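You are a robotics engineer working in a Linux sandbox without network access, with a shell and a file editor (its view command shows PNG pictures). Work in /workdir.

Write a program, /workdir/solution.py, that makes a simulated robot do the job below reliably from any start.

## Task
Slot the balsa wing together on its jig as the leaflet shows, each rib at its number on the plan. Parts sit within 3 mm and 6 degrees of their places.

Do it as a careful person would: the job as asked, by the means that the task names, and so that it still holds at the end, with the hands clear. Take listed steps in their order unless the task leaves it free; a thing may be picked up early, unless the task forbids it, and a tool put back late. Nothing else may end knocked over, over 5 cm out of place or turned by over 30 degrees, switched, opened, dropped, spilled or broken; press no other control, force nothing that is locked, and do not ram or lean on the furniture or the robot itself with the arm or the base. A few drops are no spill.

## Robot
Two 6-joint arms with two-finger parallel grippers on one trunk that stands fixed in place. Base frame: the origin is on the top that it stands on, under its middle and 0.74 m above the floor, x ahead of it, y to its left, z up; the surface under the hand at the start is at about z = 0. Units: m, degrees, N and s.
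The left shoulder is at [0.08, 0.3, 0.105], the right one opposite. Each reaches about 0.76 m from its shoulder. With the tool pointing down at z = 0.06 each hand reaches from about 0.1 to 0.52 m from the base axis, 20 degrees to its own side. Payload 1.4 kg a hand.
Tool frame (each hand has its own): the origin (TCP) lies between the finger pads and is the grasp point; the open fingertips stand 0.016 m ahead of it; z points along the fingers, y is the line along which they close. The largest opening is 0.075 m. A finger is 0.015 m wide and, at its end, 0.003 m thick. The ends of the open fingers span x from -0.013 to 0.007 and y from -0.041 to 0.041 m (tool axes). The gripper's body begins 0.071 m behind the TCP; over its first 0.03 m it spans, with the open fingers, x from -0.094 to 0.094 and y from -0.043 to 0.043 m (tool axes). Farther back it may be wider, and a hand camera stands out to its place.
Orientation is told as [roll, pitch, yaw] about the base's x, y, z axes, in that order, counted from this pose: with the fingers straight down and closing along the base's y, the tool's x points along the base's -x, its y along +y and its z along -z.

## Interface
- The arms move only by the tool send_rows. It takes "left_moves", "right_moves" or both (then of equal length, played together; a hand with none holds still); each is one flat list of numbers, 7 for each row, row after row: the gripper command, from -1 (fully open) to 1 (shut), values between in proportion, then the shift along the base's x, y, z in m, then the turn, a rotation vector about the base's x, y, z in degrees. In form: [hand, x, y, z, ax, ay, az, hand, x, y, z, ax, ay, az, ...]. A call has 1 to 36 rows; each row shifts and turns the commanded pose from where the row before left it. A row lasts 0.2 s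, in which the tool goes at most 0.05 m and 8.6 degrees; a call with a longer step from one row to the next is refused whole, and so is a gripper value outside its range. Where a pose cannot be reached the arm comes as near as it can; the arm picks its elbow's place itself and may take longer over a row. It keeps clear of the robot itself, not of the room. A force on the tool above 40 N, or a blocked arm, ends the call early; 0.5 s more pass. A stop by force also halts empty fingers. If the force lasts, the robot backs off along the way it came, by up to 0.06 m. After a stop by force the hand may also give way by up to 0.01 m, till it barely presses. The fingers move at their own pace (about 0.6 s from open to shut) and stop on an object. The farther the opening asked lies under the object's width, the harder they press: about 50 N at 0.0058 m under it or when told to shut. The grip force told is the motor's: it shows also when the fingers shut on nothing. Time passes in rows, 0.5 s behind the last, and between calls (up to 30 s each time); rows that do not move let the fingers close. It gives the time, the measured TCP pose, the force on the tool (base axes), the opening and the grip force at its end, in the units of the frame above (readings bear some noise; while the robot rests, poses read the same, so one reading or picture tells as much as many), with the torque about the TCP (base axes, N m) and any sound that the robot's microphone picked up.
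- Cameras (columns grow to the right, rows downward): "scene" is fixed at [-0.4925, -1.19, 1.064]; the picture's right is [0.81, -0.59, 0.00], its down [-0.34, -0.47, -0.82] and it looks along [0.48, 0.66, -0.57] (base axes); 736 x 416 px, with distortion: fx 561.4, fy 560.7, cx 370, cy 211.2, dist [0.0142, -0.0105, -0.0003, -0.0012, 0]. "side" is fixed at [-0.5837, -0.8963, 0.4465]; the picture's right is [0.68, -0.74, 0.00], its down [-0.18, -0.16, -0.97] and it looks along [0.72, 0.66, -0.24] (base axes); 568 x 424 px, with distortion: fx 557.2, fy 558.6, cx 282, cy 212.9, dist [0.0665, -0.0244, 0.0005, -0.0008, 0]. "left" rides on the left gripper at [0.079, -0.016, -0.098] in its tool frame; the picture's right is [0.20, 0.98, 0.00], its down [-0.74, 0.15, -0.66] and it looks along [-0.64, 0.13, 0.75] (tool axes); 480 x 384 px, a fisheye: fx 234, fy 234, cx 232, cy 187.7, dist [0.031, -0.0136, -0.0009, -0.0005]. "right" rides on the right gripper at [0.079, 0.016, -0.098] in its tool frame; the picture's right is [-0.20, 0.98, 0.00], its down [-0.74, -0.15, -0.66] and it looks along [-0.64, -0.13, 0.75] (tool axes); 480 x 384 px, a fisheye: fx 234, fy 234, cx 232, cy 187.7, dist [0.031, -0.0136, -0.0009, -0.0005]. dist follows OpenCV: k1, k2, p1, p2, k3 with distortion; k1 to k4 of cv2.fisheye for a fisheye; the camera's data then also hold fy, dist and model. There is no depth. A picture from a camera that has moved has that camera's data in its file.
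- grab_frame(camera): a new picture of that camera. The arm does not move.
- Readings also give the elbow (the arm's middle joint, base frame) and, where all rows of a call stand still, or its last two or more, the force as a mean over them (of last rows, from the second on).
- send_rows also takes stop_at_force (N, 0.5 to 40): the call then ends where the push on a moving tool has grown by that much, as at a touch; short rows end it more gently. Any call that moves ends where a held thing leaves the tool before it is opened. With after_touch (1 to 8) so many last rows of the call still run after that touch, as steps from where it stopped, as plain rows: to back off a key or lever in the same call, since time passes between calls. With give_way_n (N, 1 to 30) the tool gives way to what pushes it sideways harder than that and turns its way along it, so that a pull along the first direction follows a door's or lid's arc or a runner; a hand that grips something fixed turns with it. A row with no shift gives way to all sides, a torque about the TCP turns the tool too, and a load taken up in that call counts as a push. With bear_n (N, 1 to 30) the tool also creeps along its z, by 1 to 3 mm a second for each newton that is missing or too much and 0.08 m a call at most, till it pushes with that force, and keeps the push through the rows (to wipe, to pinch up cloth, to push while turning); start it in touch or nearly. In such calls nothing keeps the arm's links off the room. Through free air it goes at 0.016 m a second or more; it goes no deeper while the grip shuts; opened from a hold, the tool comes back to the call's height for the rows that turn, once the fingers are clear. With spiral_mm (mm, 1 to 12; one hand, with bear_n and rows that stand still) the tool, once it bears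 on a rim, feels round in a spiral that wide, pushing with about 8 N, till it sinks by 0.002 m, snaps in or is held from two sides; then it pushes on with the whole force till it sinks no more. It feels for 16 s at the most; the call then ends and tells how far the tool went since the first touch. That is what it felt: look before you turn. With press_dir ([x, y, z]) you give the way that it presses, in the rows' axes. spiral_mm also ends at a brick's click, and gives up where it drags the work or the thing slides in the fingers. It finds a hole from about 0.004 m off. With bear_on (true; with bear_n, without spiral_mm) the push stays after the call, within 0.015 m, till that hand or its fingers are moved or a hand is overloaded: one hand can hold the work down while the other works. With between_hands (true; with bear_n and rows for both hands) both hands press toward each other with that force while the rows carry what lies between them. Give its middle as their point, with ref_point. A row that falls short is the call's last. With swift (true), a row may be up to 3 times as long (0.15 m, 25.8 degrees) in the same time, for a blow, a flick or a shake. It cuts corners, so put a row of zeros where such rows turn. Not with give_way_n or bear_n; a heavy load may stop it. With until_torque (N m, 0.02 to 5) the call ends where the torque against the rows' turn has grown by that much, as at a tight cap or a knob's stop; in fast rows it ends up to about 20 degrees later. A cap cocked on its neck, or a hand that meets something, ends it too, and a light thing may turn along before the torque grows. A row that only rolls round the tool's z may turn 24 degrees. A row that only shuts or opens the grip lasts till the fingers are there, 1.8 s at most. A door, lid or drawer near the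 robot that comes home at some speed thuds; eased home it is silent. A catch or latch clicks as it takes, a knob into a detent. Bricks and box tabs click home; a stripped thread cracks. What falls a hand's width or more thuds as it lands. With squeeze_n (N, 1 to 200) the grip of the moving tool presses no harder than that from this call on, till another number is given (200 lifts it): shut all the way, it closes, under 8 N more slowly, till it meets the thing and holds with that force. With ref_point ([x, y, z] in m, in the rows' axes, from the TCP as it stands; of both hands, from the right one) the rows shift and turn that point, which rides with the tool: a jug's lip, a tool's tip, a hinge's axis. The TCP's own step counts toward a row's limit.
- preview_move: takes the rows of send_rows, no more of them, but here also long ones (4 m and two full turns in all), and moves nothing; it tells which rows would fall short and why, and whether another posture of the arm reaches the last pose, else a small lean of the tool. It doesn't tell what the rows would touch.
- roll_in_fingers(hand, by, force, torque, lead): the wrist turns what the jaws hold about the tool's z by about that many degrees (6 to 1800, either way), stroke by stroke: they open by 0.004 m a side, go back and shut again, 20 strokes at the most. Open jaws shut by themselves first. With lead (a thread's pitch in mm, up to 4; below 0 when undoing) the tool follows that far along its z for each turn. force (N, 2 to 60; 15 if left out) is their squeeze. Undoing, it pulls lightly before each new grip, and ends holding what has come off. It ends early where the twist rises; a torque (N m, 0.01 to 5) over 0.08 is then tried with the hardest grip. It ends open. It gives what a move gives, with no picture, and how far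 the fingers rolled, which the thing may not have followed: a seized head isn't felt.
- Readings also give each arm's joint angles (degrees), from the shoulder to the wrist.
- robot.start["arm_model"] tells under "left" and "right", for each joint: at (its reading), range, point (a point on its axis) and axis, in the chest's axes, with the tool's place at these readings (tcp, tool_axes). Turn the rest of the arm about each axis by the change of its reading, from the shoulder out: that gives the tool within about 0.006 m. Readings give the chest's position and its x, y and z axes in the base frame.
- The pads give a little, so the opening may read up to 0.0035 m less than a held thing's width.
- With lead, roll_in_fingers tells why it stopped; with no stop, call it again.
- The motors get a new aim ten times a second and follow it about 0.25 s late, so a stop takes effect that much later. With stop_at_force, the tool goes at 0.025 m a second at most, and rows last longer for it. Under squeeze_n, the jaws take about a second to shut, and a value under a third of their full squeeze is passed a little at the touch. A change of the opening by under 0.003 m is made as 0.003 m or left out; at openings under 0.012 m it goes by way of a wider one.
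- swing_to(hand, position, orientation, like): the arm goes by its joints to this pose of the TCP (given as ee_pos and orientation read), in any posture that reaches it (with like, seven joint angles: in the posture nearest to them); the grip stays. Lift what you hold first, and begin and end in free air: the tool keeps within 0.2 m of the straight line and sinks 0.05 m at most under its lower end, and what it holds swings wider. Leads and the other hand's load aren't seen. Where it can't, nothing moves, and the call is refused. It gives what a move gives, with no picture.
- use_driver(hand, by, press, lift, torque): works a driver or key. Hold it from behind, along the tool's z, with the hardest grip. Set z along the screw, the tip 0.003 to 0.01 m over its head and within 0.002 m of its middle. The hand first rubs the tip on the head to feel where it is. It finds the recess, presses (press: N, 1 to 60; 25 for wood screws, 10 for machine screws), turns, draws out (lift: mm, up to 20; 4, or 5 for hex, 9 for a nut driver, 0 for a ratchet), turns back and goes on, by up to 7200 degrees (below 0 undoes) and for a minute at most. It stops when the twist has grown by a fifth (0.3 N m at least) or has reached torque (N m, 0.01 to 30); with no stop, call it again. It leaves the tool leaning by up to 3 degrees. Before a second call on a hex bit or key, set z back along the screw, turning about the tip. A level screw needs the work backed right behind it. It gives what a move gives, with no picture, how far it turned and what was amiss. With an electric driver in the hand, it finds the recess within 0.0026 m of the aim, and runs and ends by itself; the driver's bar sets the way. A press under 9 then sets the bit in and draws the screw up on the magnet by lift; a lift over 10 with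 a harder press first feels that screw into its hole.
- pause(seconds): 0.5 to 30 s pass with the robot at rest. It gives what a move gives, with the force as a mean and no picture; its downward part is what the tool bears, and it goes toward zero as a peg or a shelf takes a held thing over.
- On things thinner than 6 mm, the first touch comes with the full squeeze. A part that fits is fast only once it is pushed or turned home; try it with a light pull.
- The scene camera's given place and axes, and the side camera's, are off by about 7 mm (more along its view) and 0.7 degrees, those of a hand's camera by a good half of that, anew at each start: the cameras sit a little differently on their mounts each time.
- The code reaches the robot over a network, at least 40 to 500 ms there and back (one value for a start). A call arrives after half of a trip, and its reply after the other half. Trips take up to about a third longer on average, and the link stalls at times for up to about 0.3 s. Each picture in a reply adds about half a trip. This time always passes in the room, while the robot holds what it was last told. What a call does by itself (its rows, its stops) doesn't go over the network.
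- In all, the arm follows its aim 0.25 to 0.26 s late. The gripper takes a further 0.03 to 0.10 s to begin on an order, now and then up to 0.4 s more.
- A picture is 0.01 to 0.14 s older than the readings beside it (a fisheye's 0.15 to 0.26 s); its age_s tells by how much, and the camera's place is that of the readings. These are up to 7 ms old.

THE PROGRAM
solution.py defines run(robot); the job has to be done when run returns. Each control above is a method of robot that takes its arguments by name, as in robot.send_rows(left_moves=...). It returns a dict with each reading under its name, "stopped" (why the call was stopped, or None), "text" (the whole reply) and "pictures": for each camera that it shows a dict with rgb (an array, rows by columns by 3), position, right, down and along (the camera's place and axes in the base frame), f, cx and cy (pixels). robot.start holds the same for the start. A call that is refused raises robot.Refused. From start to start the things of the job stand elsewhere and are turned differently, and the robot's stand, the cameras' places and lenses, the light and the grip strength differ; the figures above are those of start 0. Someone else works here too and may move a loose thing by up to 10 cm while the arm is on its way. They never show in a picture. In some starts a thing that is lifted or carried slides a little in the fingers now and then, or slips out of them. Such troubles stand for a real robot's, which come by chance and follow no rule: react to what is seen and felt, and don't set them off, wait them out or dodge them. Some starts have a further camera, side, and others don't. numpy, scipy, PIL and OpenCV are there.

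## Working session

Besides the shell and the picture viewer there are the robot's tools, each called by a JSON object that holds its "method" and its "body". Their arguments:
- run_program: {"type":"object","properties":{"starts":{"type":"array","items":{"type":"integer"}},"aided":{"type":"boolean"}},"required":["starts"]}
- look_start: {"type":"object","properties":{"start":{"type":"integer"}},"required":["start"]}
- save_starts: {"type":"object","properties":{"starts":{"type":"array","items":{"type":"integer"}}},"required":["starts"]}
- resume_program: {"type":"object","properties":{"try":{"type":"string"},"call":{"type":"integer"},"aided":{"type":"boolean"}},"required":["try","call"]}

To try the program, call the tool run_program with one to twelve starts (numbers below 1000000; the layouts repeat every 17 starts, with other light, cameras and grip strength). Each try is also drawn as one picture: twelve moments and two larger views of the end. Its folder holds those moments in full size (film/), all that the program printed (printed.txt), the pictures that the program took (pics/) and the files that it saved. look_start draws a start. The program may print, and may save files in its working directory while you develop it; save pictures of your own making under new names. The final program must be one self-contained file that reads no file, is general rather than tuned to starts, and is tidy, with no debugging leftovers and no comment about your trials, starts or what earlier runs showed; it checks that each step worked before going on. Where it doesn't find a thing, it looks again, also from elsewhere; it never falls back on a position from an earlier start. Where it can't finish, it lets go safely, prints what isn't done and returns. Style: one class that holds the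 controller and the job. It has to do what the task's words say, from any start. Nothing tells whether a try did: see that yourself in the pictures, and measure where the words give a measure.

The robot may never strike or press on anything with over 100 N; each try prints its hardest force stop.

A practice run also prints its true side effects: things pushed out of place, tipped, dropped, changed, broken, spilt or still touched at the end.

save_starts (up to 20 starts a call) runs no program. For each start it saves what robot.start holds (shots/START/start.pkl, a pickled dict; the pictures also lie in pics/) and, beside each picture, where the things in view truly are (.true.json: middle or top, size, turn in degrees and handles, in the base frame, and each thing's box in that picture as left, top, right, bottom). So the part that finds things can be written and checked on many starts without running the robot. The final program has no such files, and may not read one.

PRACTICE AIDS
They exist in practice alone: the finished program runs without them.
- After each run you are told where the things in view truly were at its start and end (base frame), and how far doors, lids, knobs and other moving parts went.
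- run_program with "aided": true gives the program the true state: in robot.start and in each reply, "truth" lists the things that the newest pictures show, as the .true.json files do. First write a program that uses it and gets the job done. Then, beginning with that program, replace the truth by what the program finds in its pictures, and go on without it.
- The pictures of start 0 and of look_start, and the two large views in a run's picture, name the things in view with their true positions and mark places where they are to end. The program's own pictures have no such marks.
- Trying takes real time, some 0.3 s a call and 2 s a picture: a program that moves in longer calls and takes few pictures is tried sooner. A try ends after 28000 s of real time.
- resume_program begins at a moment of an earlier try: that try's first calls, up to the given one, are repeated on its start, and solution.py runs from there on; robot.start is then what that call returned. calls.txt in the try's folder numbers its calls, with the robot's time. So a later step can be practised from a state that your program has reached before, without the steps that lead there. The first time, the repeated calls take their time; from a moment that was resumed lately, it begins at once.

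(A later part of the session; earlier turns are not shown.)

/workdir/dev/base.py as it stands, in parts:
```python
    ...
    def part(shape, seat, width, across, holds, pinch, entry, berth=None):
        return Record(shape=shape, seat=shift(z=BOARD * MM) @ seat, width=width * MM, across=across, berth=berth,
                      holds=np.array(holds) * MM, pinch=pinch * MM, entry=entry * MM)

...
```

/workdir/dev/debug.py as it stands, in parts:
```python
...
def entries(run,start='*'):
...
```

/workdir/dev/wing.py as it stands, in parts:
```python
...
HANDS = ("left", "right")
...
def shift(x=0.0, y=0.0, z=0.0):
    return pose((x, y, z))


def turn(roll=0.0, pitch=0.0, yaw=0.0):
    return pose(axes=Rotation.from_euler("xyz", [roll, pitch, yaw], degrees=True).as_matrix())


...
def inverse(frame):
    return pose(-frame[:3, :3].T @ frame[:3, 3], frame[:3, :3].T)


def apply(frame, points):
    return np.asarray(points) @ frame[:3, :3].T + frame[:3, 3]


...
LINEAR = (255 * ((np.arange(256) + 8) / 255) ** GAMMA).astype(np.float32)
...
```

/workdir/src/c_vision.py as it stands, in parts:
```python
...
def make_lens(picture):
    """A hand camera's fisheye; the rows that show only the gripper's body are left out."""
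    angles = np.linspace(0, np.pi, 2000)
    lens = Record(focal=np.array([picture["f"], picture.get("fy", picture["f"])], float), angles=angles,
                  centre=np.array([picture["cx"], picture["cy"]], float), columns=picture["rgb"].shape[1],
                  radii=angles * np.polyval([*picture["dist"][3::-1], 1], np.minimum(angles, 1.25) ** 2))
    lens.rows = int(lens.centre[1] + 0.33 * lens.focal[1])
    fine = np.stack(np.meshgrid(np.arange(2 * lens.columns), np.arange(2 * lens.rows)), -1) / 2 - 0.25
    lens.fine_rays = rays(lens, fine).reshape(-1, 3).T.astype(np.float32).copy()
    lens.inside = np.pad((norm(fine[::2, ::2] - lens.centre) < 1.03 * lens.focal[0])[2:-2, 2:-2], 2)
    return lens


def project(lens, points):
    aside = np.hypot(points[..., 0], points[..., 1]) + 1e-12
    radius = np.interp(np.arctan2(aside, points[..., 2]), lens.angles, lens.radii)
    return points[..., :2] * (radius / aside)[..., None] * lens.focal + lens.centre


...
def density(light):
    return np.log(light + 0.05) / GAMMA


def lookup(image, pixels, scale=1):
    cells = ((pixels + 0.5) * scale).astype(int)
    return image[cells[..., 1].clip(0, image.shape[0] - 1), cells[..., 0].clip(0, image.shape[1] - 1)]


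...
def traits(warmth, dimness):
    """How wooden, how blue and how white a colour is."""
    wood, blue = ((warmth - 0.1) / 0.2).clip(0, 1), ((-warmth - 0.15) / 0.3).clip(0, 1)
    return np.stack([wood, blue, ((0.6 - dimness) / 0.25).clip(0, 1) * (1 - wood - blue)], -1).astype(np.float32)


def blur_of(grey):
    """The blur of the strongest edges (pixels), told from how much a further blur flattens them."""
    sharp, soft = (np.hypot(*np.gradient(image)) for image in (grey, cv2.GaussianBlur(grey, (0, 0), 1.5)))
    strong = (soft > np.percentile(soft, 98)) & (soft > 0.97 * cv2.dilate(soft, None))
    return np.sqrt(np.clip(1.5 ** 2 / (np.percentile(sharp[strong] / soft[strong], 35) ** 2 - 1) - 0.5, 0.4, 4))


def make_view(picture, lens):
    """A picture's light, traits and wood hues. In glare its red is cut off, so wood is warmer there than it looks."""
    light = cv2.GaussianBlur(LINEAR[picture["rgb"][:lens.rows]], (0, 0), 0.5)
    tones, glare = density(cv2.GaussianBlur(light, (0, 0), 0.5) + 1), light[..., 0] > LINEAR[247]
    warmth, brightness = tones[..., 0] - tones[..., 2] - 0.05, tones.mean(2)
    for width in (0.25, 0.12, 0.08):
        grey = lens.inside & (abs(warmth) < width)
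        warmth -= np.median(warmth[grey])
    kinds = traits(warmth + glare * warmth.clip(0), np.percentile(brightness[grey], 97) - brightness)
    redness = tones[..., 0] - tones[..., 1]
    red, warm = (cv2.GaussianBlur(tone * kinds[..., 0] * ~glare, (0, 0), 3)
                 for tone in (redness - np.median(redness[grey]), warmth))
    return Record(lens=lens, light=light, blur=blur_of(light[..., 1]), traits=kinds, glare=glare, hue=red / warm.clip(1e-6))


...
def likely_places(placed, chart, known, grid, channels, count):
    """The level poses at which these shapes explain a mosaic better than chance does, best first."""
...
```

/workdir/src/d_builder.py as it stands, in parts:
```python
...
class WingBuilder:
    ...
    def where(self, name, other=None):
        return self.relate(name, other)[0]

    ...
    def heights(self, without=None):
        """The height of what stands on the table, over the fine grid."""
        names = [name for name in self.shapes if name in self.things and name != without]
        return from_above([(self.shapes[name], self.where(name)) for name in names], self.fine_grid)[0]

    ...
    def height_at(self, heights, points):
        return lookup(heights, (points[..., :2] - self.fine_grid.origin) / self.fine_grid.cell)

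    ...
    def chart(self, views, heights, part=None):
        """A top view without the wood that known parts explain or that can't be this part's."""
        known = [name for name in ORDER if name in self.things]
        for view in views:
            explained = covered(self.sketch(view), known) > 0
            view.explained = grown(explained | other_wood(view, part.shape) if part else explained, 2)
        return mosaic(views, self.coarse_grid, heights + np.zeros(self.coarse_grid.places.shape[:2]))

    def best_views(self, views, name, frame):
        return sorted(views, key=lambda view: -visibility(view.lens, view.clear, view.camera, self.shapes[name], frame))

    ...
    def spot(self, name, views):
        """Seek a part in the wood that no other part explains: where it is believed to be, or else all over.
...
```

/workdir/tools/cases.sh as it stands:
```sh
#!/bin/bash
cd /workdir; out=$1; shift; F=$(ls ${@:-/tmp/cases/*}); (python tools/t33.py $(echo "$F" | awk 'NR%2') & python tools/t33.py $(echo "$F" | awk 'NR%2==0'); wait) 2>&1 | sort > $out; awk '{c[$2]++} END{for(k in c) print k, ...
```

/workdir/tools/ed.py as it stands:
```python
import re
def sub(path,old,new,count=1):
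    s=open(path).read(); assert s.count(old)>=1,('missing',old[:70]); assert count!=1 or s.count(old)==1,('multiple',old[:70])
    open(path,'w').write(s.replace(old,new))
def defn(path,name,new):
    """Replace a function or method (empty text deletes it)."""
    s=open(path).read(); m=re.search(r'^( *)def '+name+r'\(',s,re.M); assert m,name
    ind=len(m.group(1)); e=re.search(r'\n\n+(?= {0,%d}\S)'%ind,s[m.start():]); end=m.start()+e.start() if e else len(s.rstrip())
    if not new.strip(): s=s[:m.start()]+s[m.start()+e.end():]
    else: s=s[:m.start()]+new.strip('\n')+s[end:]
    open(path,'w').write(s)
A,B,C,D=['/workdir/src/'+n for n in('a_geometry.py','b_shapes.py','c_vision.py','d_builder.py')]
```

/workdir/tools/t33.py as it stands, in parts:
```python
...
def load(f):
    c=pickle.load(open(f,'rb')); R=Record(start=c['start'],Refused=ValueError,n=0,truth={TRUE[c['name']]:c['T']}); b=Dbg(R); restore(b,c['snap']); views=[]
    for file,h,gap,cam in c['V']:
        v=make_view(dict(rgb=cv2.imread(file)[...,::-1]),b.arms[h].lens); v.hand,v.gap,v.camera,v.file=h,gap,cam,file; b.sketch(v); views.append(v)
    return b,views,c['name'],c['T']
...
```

```bash
cd /workdir && cat > tools/t35.py <<'P'
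# hue of a part at its true place in a case
import sys; sys.path[:0]=['/workdir/tools']
from t33 import *
f=sys.argv[1]; b,views,name,T=load(f'/tmp/cases/{f}.pkl'); part=b.parts[name]; J=b.where('jig')
F=J@shift(*(np.array(T['centre'])-[.271,-.0105+.1*(J[1,3]>.04),0]))@turn(yaw=T['yaw']+90)@shift(*-part.shape.middle)
b.chart(views,0.018,part); ims=[]
for v in b.best_views(views,name,F)[:4]:
    px=project(v.lens,apply(inverse(v.camera)@F,part.spine)); ok=lookup(v.clear,px)
    print(v.hand,round(part.shape.hue,2),lookup(v.hue,px)[ok].round(2),lookup(v.traits[...,0],px)[ok].round(1))
    rgb=cv2.imread(v.file)[:v.lens.rows]; m=rgb.copy(); m[v.explained]=m[v.explained]//2+np.array([0,100,0],np.uint8); ims.append(np.hstack([rgb,m]))
cv2.imwrite('v/m.png',np.vstack(ims))
P
python tools/t35.py 016_35_86_masp
```

```text
left 0.57 [0.6  0.59 0.59 0.59 0.56 0.57 0.58 0.57 0.56 0.54 0.56 0.54 0.55 0.55 0.56 0.57 0.57 0.56 0.57] [0.3 1.  1.  1.  1.  1.  1.  1.  1.  1.  1.  1.  1.  1.  1.  1.  1.  1.  1. ]
left 0.57 [0.56 0.59 0.58 0.58 0.58 0.58 0.57 0.57 0.56 0.58 0.6  0.57 0.57 0.6  0.6  0.56 0.57 0.55 0.58] [1.  1.  1.  1.  1.  1.  1.  1.  1.  1.  1.  1.  1.  1.  0.9 1.  1.  1.  0.4]
right 0.57 [0.56 0.57 0.56 0.56 0.56 0.56 0.58 0.57 0.57 0.56 0.56 0.57 0.58 0.59 0.59 0.6  0.59] [1. 1. 1. 1. 1. 1. 1. 1. 1. 1. 1. 1. 1. 1. 1. 1. 1.]
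right 0.57 [0.57 0.57 0.57 0.57 0.56 0.55 0.57 0.55 0.56 0.56 0.57 0.57 0.57 0.59 0.6 ] [1. 1. 1. 1. 1. 1. 1. 1. 1. 1. 1. 1. 1. 1. 1.]
```

View /workdir/v/m.png

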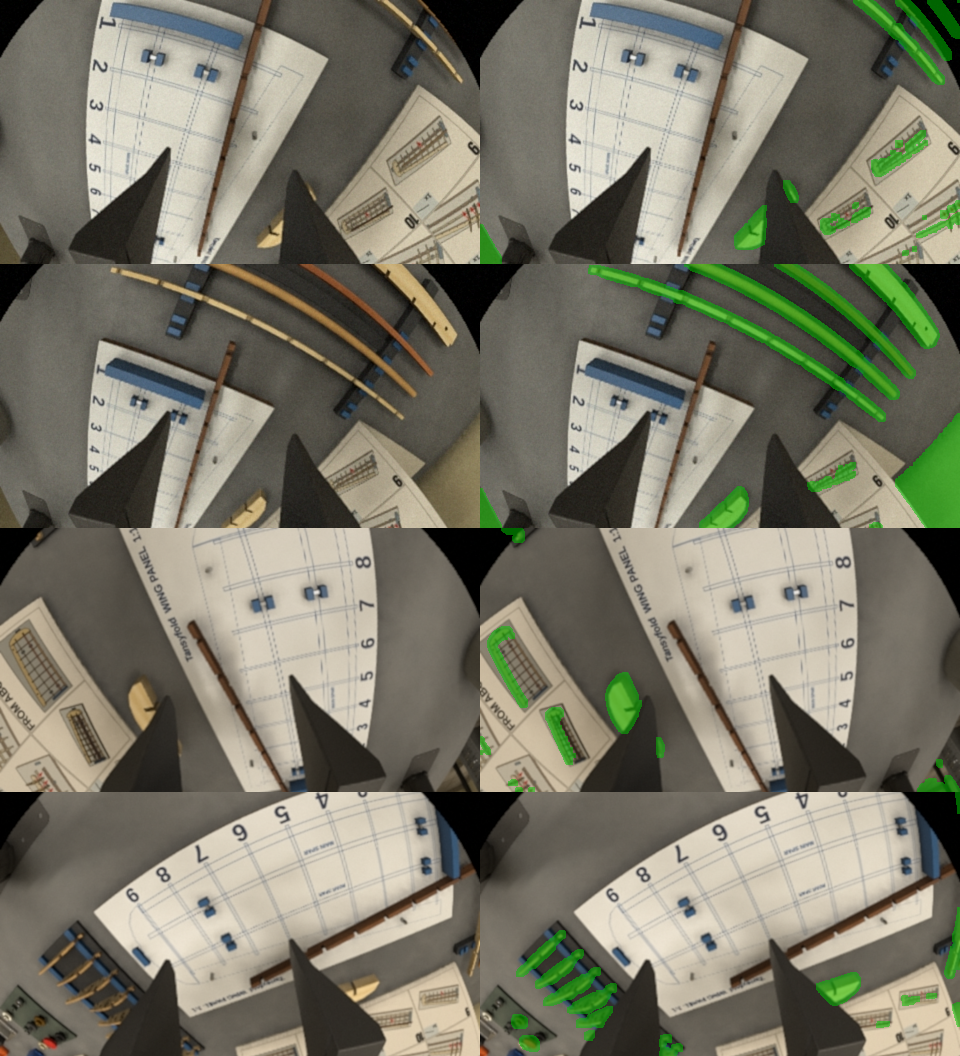

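```bash
cd /workdir && cat > tools/t36.py <<'P'
# chart and guesses of a case
import sys; sys.path[:0]=['/workdir/tools']
from t33 import *
f=sys.argv[1]; b,views,name,T=load(f'/tmp/cases/{f}.pkl'); part=b.parts[name]; grid=b.coarse_grid
bed = cv2.morphologyEx(b.heights(), cv2.MORPH_CLOSE, np.ones((41, 41), np.uint8))
c,k=b.chart(views, b.height_at(bed, grid.places) + part.shape.middle[2], part)
im=cv2.resize((np.dstack([c[...,1],k*.25,c[...,0]])*255).astype(np.uint8),None,fx=4,fy=4,interpolation=cv2.INTER_NEAREST)
for F in likely_places([(part.shape, np.eye(4))], c,k, grid, [0], 5):
    print((F[:3,3]*1e3).round(),round(np.arctan2(F[1,0],F[0,0])/DEG))
    for p in apply(F,part.spine): cv2.circle(im,tuple(int(x) for x in (p[:2]-grid.origin)/grid.cell*4+2),1,(255,255,255),-1)
cv2.imwrite('v/m.png',np.rot90(im)); b.spot(name,views)
P
python tools/t36.py 016_35_86_masp | grep -v slide
```

```text
[456. 420.   0.] -92
[452. 420.   0.] 88
[420. 420.   0.] -92
[412. 420.   0.] 88
[380. 424.   0.] 88
[0]    cand main spar 9.3 [420. 428.   1.] -93 0.31 211 13 1155 1.0
[0]    cand main spar 7.9 [420. 428.   1.] 87 0.3 209 13 1116 1.0
[0]    cand main spar 9.7 [420. 428.   1.] 87 0.31 209 11 1110 0.95
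[0]    cand main spar 11.1 [420. 428.   1.] -93 0.31 210 12 1153 1.0
[0]    cand main spar 8.6 [420. 428.   1.] -93 0.3 211 15 1157 1.0
[0]    cand main spar 8.2 [420. 428.   1.] 87 0.3 208 13 1112 0.95
[0]    cand main spar 9.6 [420. 428.   1.] 87 0.31 209 12 1113 0.95
[0]    cand main spar 10.9 [420. 428.   1.] -93 0.31 212 12 1152 1.0
[0]    cand main spar 10.1 [420. 428.   1.] 87 0.31 209 11 1111 0.9
[0]    cand main spar 10.4 [420. 428.   1.] -93 0.31 211 13 1152 1.0
```

View /workdir/v/m.png

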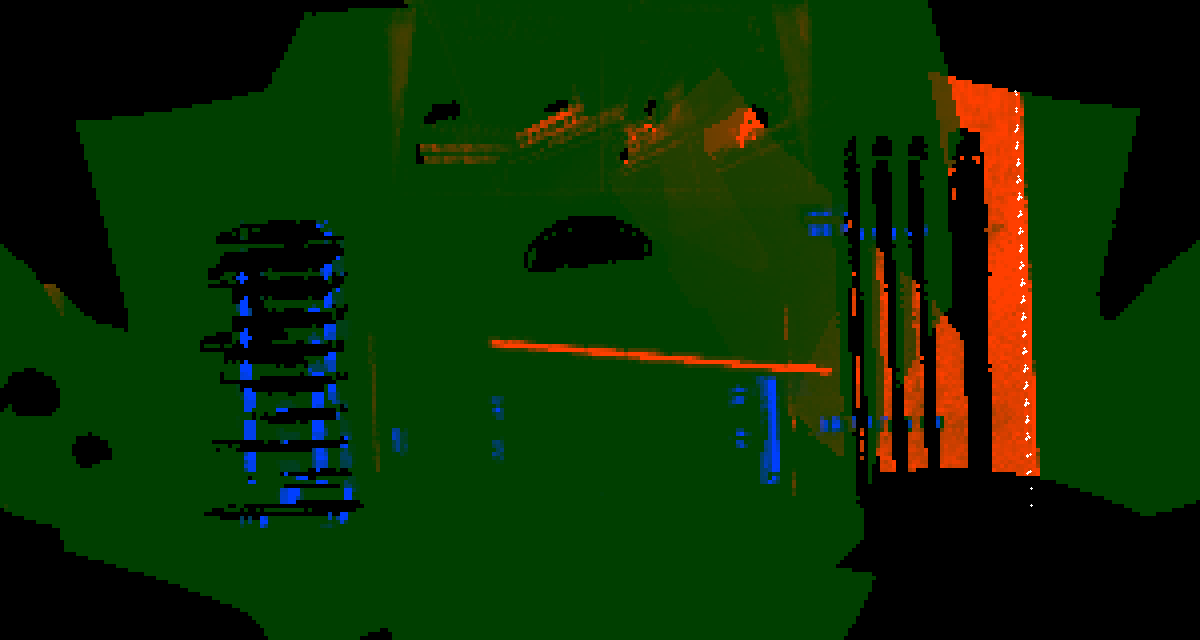

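```bash
cd /workdir && cat > tools/t37.py <<'P'
# white balance per picture
import sys; sys.path[:0]=['/workdir/dev']
from debug import *
for d in sorted(glob.glob('runs/021_*')+glob.glob('runs/016_*')):
    E=entries(int(d[5:8]),d.split('start')[1]); s=d[5:]
    for h in HANDS:
        lens=make_lens(E[0]['r']['pictures'][h]); W=[]
        G=[e for e in E if e['kind']=='grab_frame' and e['args']['camera']==h and 'file' in e]
        for e in G[:14]+G[14::5]:
            rgb=cv2.imread(e['file'])[...,::-1]; light=cv2.GaussianBlur(LINEAR[rgb[:lens.rows]],(0,0),0.5); t=density(cv2.GaussianBlur(light,(0,0),0.5)+1)[::2,::2]
            w=t[...,0]-t[...,2]; o=0.05
            for width in (.25,.12,.08):
                g=lens.inside[::2,::2]&(abs(w-o)<width); o=np.median(w[g])
            W.append((o,np.median((t[...,0]-t[...,1])[g])))
        W=np.array(W); s+=f" | {h[0]} first {W[0,0]:.2f} {np.percentile(W[:,0]-W[0,0],[0,10,50,90,100])} r {np.percentile(W[:,1]-W[0,1],[0,100])}"
    print(s)
P
python tools/t37.py
```

```text
016_start35 | l first 0.10 [-0.01 -0.    0.01  0.02  0.02] r [-0.    0.01] | r first 0.14 [-0.   -0.    0.    0.01  0.02] r [-0.    0.01]
016_start36 | l first 0.06 [-0.   -0.    0.01  0.01  0.01] r [-0.    0.01] | r first -0.07 [-0.03 -0.02 -0.01  0.    0.01] r [-0.01  0.01]
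016_start40 | l first 0.05 [-0.    0.    0.01  0.01  0.01] r [0. 0.] | r first 0.03 [-0.   -0.    0.    0.    0.01] r [-0.  0.]
016_start41 | l first 0.11 [-0.    0.    0.01  0.02  0.02] r [-0.    0.01] | r first 0.09 [-0.   -0.    0.    0.01  0.01] r [-0.    0.01]
016_start42 | l first 0.06 [-0.   -0.    0.    0.02  0.02] r [-0.    0.01] | r first 0.07 [-0.   -0.    0.    0.01  0.02] r [-0.    0.01]
016_start43 | l first 0.04 [-0.   -0.    0.01  0.02  0.03] r [-0.    0.02] | r first 0.08 [-0.   -0.    0.    0.01  0.01] r [-0.  0.]
016_start44 | l first 0.02 [-0.   -0.    0.    0.01  0.02] r [-0.  0.] | r first 0.08 [-0.   -0.    0.    0.01  0.02] r [-0.    0.01]
016_start45 | l first 0.01 [-0.   -0.    0.    0.01  0.02] r [-0.    0.01] | r first 0.09 [-0.   -0.    0.    0.01  0.01] r [-0.  0.]
016_start46 | l first 0.08 [-0.    0.    0.    0.01  0.01] r [-0.    0.01] | r first 0.12 [-0.01 -0.    0.    0.01  0.01] r [-0.  0.]
016_start47 | l first 0.02 [-0.   -0.    0.01  0.02  0.03] r [-0.    0.01] | r first -0.05 [-0.01 -0.    0.    0.01  0.02] r [-0.    0.01]
016_start50 | l first 0.02 [-0.    0.    0.    0.01  0.01] r [-0.  0.] | r first 0.02 [-0.   -0.    0.    0.01  0.01] r [-0.  0.]
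016_start67 | l first 0.12 [-0.   -0.    0.    0.02  0.02] r [-0.    0.01] | r first -0.09 [-0.01 -0.    0.    0.    0.01] r [-0.    0.01]
021_start138 | l first 0.14 [-0.   -0.    0.    0.02  0.02] r [-0.    0.01] | r first 0.06 [-0.01 -0.01  0.    0.01  0.02] r [-0.    0.01]
021_start139 | l first 0.11 [-0.    0.    0.    0.01  0.01] r [-0.    0.01] | r first 0.08 [-0.   -0.    0.    0.02  0.03] r [-0.    0.01]
021_start140 | l first 0.03 [-0.    0.    0.01  0.02  0.02] r [-0.    0.01] | r first 0.02 [-0.    0.    0.    0.01  0.02] r [-0.    0.01]
021_start141 | l first -0.11 [-0.01 -0.    0.01  0.02  0.02] r [-0.    0.01] | r first -0.03 [-0.01 -0.01 -0.    0.    0.  ] r [-0.  0.]
021_start142 | l first -0.01 [-0.01 -0.    0.    0.01  0.01] r [-0.  0.] | r first 0.04 [-0.01 -0.    0.    0.    0.01] r [-0.  0.]
021_start143 | l first 0.08 [-0.   -0.    0.01  0.02  0.02] r [-0.    0.01] | r first -0.01 [-0.01 -0.    0.    0.01  0.01] r [-0.    0.01]
021_start144 | l first 0.11 [-0.    0.    0.01  0.01  0.02] r [-0.    0.01] | r first 0.03 [-0.   -0.    0.    0.01  0.02] r [-0.    0.01]
021_start145 | l first -0.01 [-0.    0.    0.01  0.01  0.01] r [-0.    0.01] | r first -0.01 [-0.   -0.    0.    0.02  0.02] r [-0.    0.01]
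021_start146 | l first 0.04 [-0.   -0.    0.01  0.02  0.03] r [-0.    0.01] | r first -0.02 [-0.   -0.    0.    0.01  0.02] r [-0.  0.]
021_start147 | l first -0.00 [-0.   -0.    0.    0.01  0.02] r [-0.    0.01] | r first 0.03 [-0.01 -0.    0.    0.01  0.01] r [-0.  0.]
021_start152 | l first -0.05 [-0.   -0.    0.    0.01  0.01] r [-0.    0.01] | r first -0.10 [-0.01 -0.    0.    0.01  0.01] r [-0.    0.01]
021_start154 | l first 0.08 [-0.   -0.    0.    0.01  0.01] r [-0.    0.01] | r first 0.09 [-0.01 -0.    0.    0.01  0.01] r [-0.    0.01]
```

```bash
cd /workdir && python - <<'P'
import sys; sys.path[:0]=['/workdir/tools']
from t33 import *
b,views,name,T=load('/tmp/cases/016_35_86_masp.pkl')
cv2.imwrite('v/m.png',np.vstack([np.hstack([cv2.imread(v.file)[:v.lens.rows],(v.traits[...,[1,2,0]]*255).astype(np.uint8)]) for v in views[2:4]]))
P
```

```text
(no output)
```

View /workdir/v/m.png

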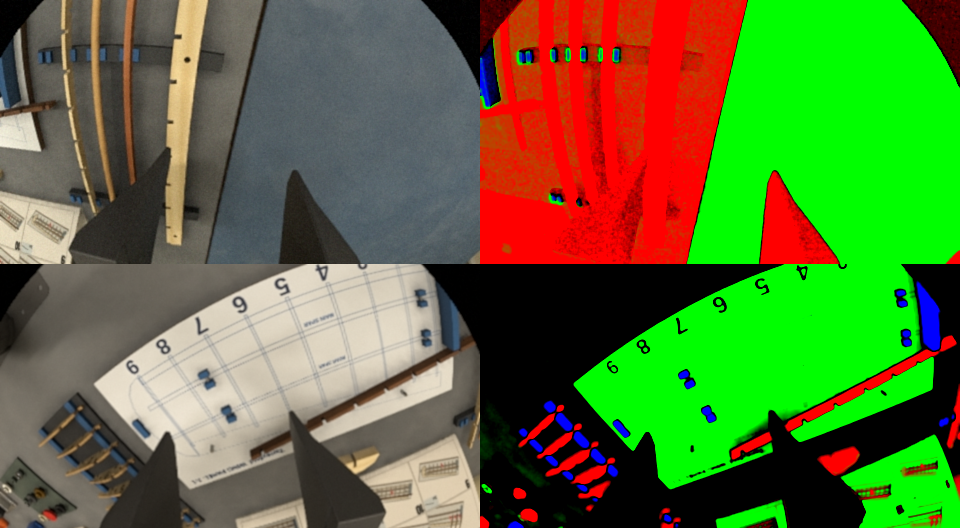

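```bash
cd /workdir && python - <<'P'
import sys; sys.path.insert(0,'tools')
from ed import *
defn(C,'make_view','''
def colour_cast(tints):
    """The tint (red over blue, red over green) of the grey things among these pixels."""
    cast = [0.05]
    for width in (0.25, 0.12, 0.08):
        cast = np.median(tints[abs(tints[:, 0] - cast[0]) < width], 0)
    return cast


def make_view(picture, lens):
    """A picture's light, traits and wood hues. In glare its red is cut off, so wood is warmer there than it looks."""
    light = cv2.GaussianBlur(LINEAR[picture["rgb"][:lens.rows]], (0, 0), 0.5)
    tones, glare = density(cv2.GaussianBlur(light, (0, 0), 0.5) + 1), light[..., 0] > LINEAR[247]
    tints, brightness = tones[..., :1] - tones[..., [2, 1]], tones.mean(2)
    lens.casts.append(colour_cast(tints[lens.inside]))
    warmth, redness = cv2.split(tints - np.median(lens.casts, 0))
    white = np.percentile(brightness[lens.inside & (abs(warmth) < 0.08)], 97)
    kinds = traits(warmth + glare * warmth.clip(0), white - brightness)
    red, warm = (cv2.GaussianBlur(tint * kinds[..., 0] * ~glare, (0, 0), 3) for tint in (redness, warmth))
    return Record(lens=lens, light=light, blur=blur_of(light[..., 1]), traits=kinds, glare=glare, hue=red / warm.clip(1e-6))
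''')
sub(C,'''picture["f"])], float), angles=angles,''','''picture["f"])], float), angles=angles, casts=[],''')
P
./mk; tools/cases.sh /tmp/c2.txt /tmp/cases/016_35_*.pkl /tmp/cases/018_107_{45,64,82}_*.pkl /tmp/cases/021_146_*.pkl; cat /tmp/c2.txt; for a in "14 2 55" "14 10 70"; do python tools/t18.py $a 2>&1 | tail -3; done
```

```text
none 1
ok 11
016_35_45_tibl ok   err [ 0. -1. -1.] tilt 1/0 yaw -6/-5 | 27.1 [471. -39. -0.] 82 0.55 91 1 1833 0.81 3 s
016_35_64_tibl ok   err [-1. -1.  1.] tilt 0/0 yaw -6/-5 | 25.8 [471. -39. 1.] 82 0.56 85 1 1703 0.81 29 s
016_35_84_tibl ok   err [-1. -1. -0.] tilt 0/0 yaw -5/-5 | 38.7 [471. -39. -0.] 83 0.63 103 1 1861 0.95 30 s
016_35_86_masp ok   err [ 0. -1. -0.] tilt 0/0 yaw -83/-82 | 132.9 [360. 63. 12.] 5 0.68 312 1 2983 0.9 10 s
018_107_45_tibl ok   err [ 0. -0.  0.] tilt 0/0 yaw -14/-14 | 81.0 [ 464. -177. 0.] 77 0.66 196 1 5420 0.95 3 s
018_107_64_resp ok   err [-1. -1. -1.] tilt 0/0 yaw 1/1 | 186.0 [385. 230. 12.] 92 0.71 403 1 3909 1.0 9 s
018_107_82_resp ok   err [-1. -1. -1.] tilt 0/0 yaw 1/1 | 182.0 [385. 230. 12.] 92 0.71 394 1 3845 1.0 7 s
021_146_45_tibl ok   err [-1.  0.  1.] tilt 0/0 yaw -89/-89 | 5.5 [ 578. -298. 1.] 2 0.62 78 116 1719 1.0 3 s
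021_146_558_ri9 ok   err [ 1.  0. -5.] tilt 91/97 yaw -151/90 | 17.9 [ 308. -262. 9.] -60 0.4 133 9 2274 0.9 28 s
021_146_576_ri9 none  | 2.2 [ 308. -262. 10.] -57 0.28 115 5 2010 0.9 26 s
021_146_62_tibl ok   err [-1. -0.  0.] tilt 0/0 yaw -89/-89 | 6.6 [ 578. -298. 0.] 2 0.63 79 117 1715 1.0 3 s
021_146_64_masp ok   err [-0. -1.  0.] tilt 0/0 yaw -78/-78 | 195.1 [287. -32. 12.] 13 0.75 389 4 3884 1.0 9 s
[354] plan tip block right grip 4 fetch [0 0] 0.0 direct 0.0 None
far 0.155
masp 20 120 178; resp 20 131 187; tred 20 150 159; ri1 42 335 124; ri2 42 348 95; ri3 42 344 91; ri4 21 164 86; ri5 21 173 93; ri6 41 326 77; ri7 21 176 72; ri8 21 175 150; ri9 21 173 70; tibl 42 342 75; do 22 172 165; tosp 21 144 162; [290] plan tip block right grip 1 fetch [0 0] 2.3 direct 2.3 None
far 0.155
masp 20 107 49; resp 21 145 188; tred 20 137 159; ri1 21 157 139; ri2 21 173 95; ri3 41 318 90; ri4 21 176 86; ri5 21 173 85; ri6 41 319 77; ri7 21 176 73; ri8 21 175 149; ri9 21 173 70; tibl 20 148 101; do 22 156 166; tosp 21 154 161; 
```

```bash
cd /workdir && cat solution.py; cp -r src src_022; df -h /workdir | tail -1
```

```text
import sys; sys.path.insert(0,'/workdir/dev')
from debug import *
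def run(robot): go(robot)
/dev/vda        252G   11G   71G  14% /
```

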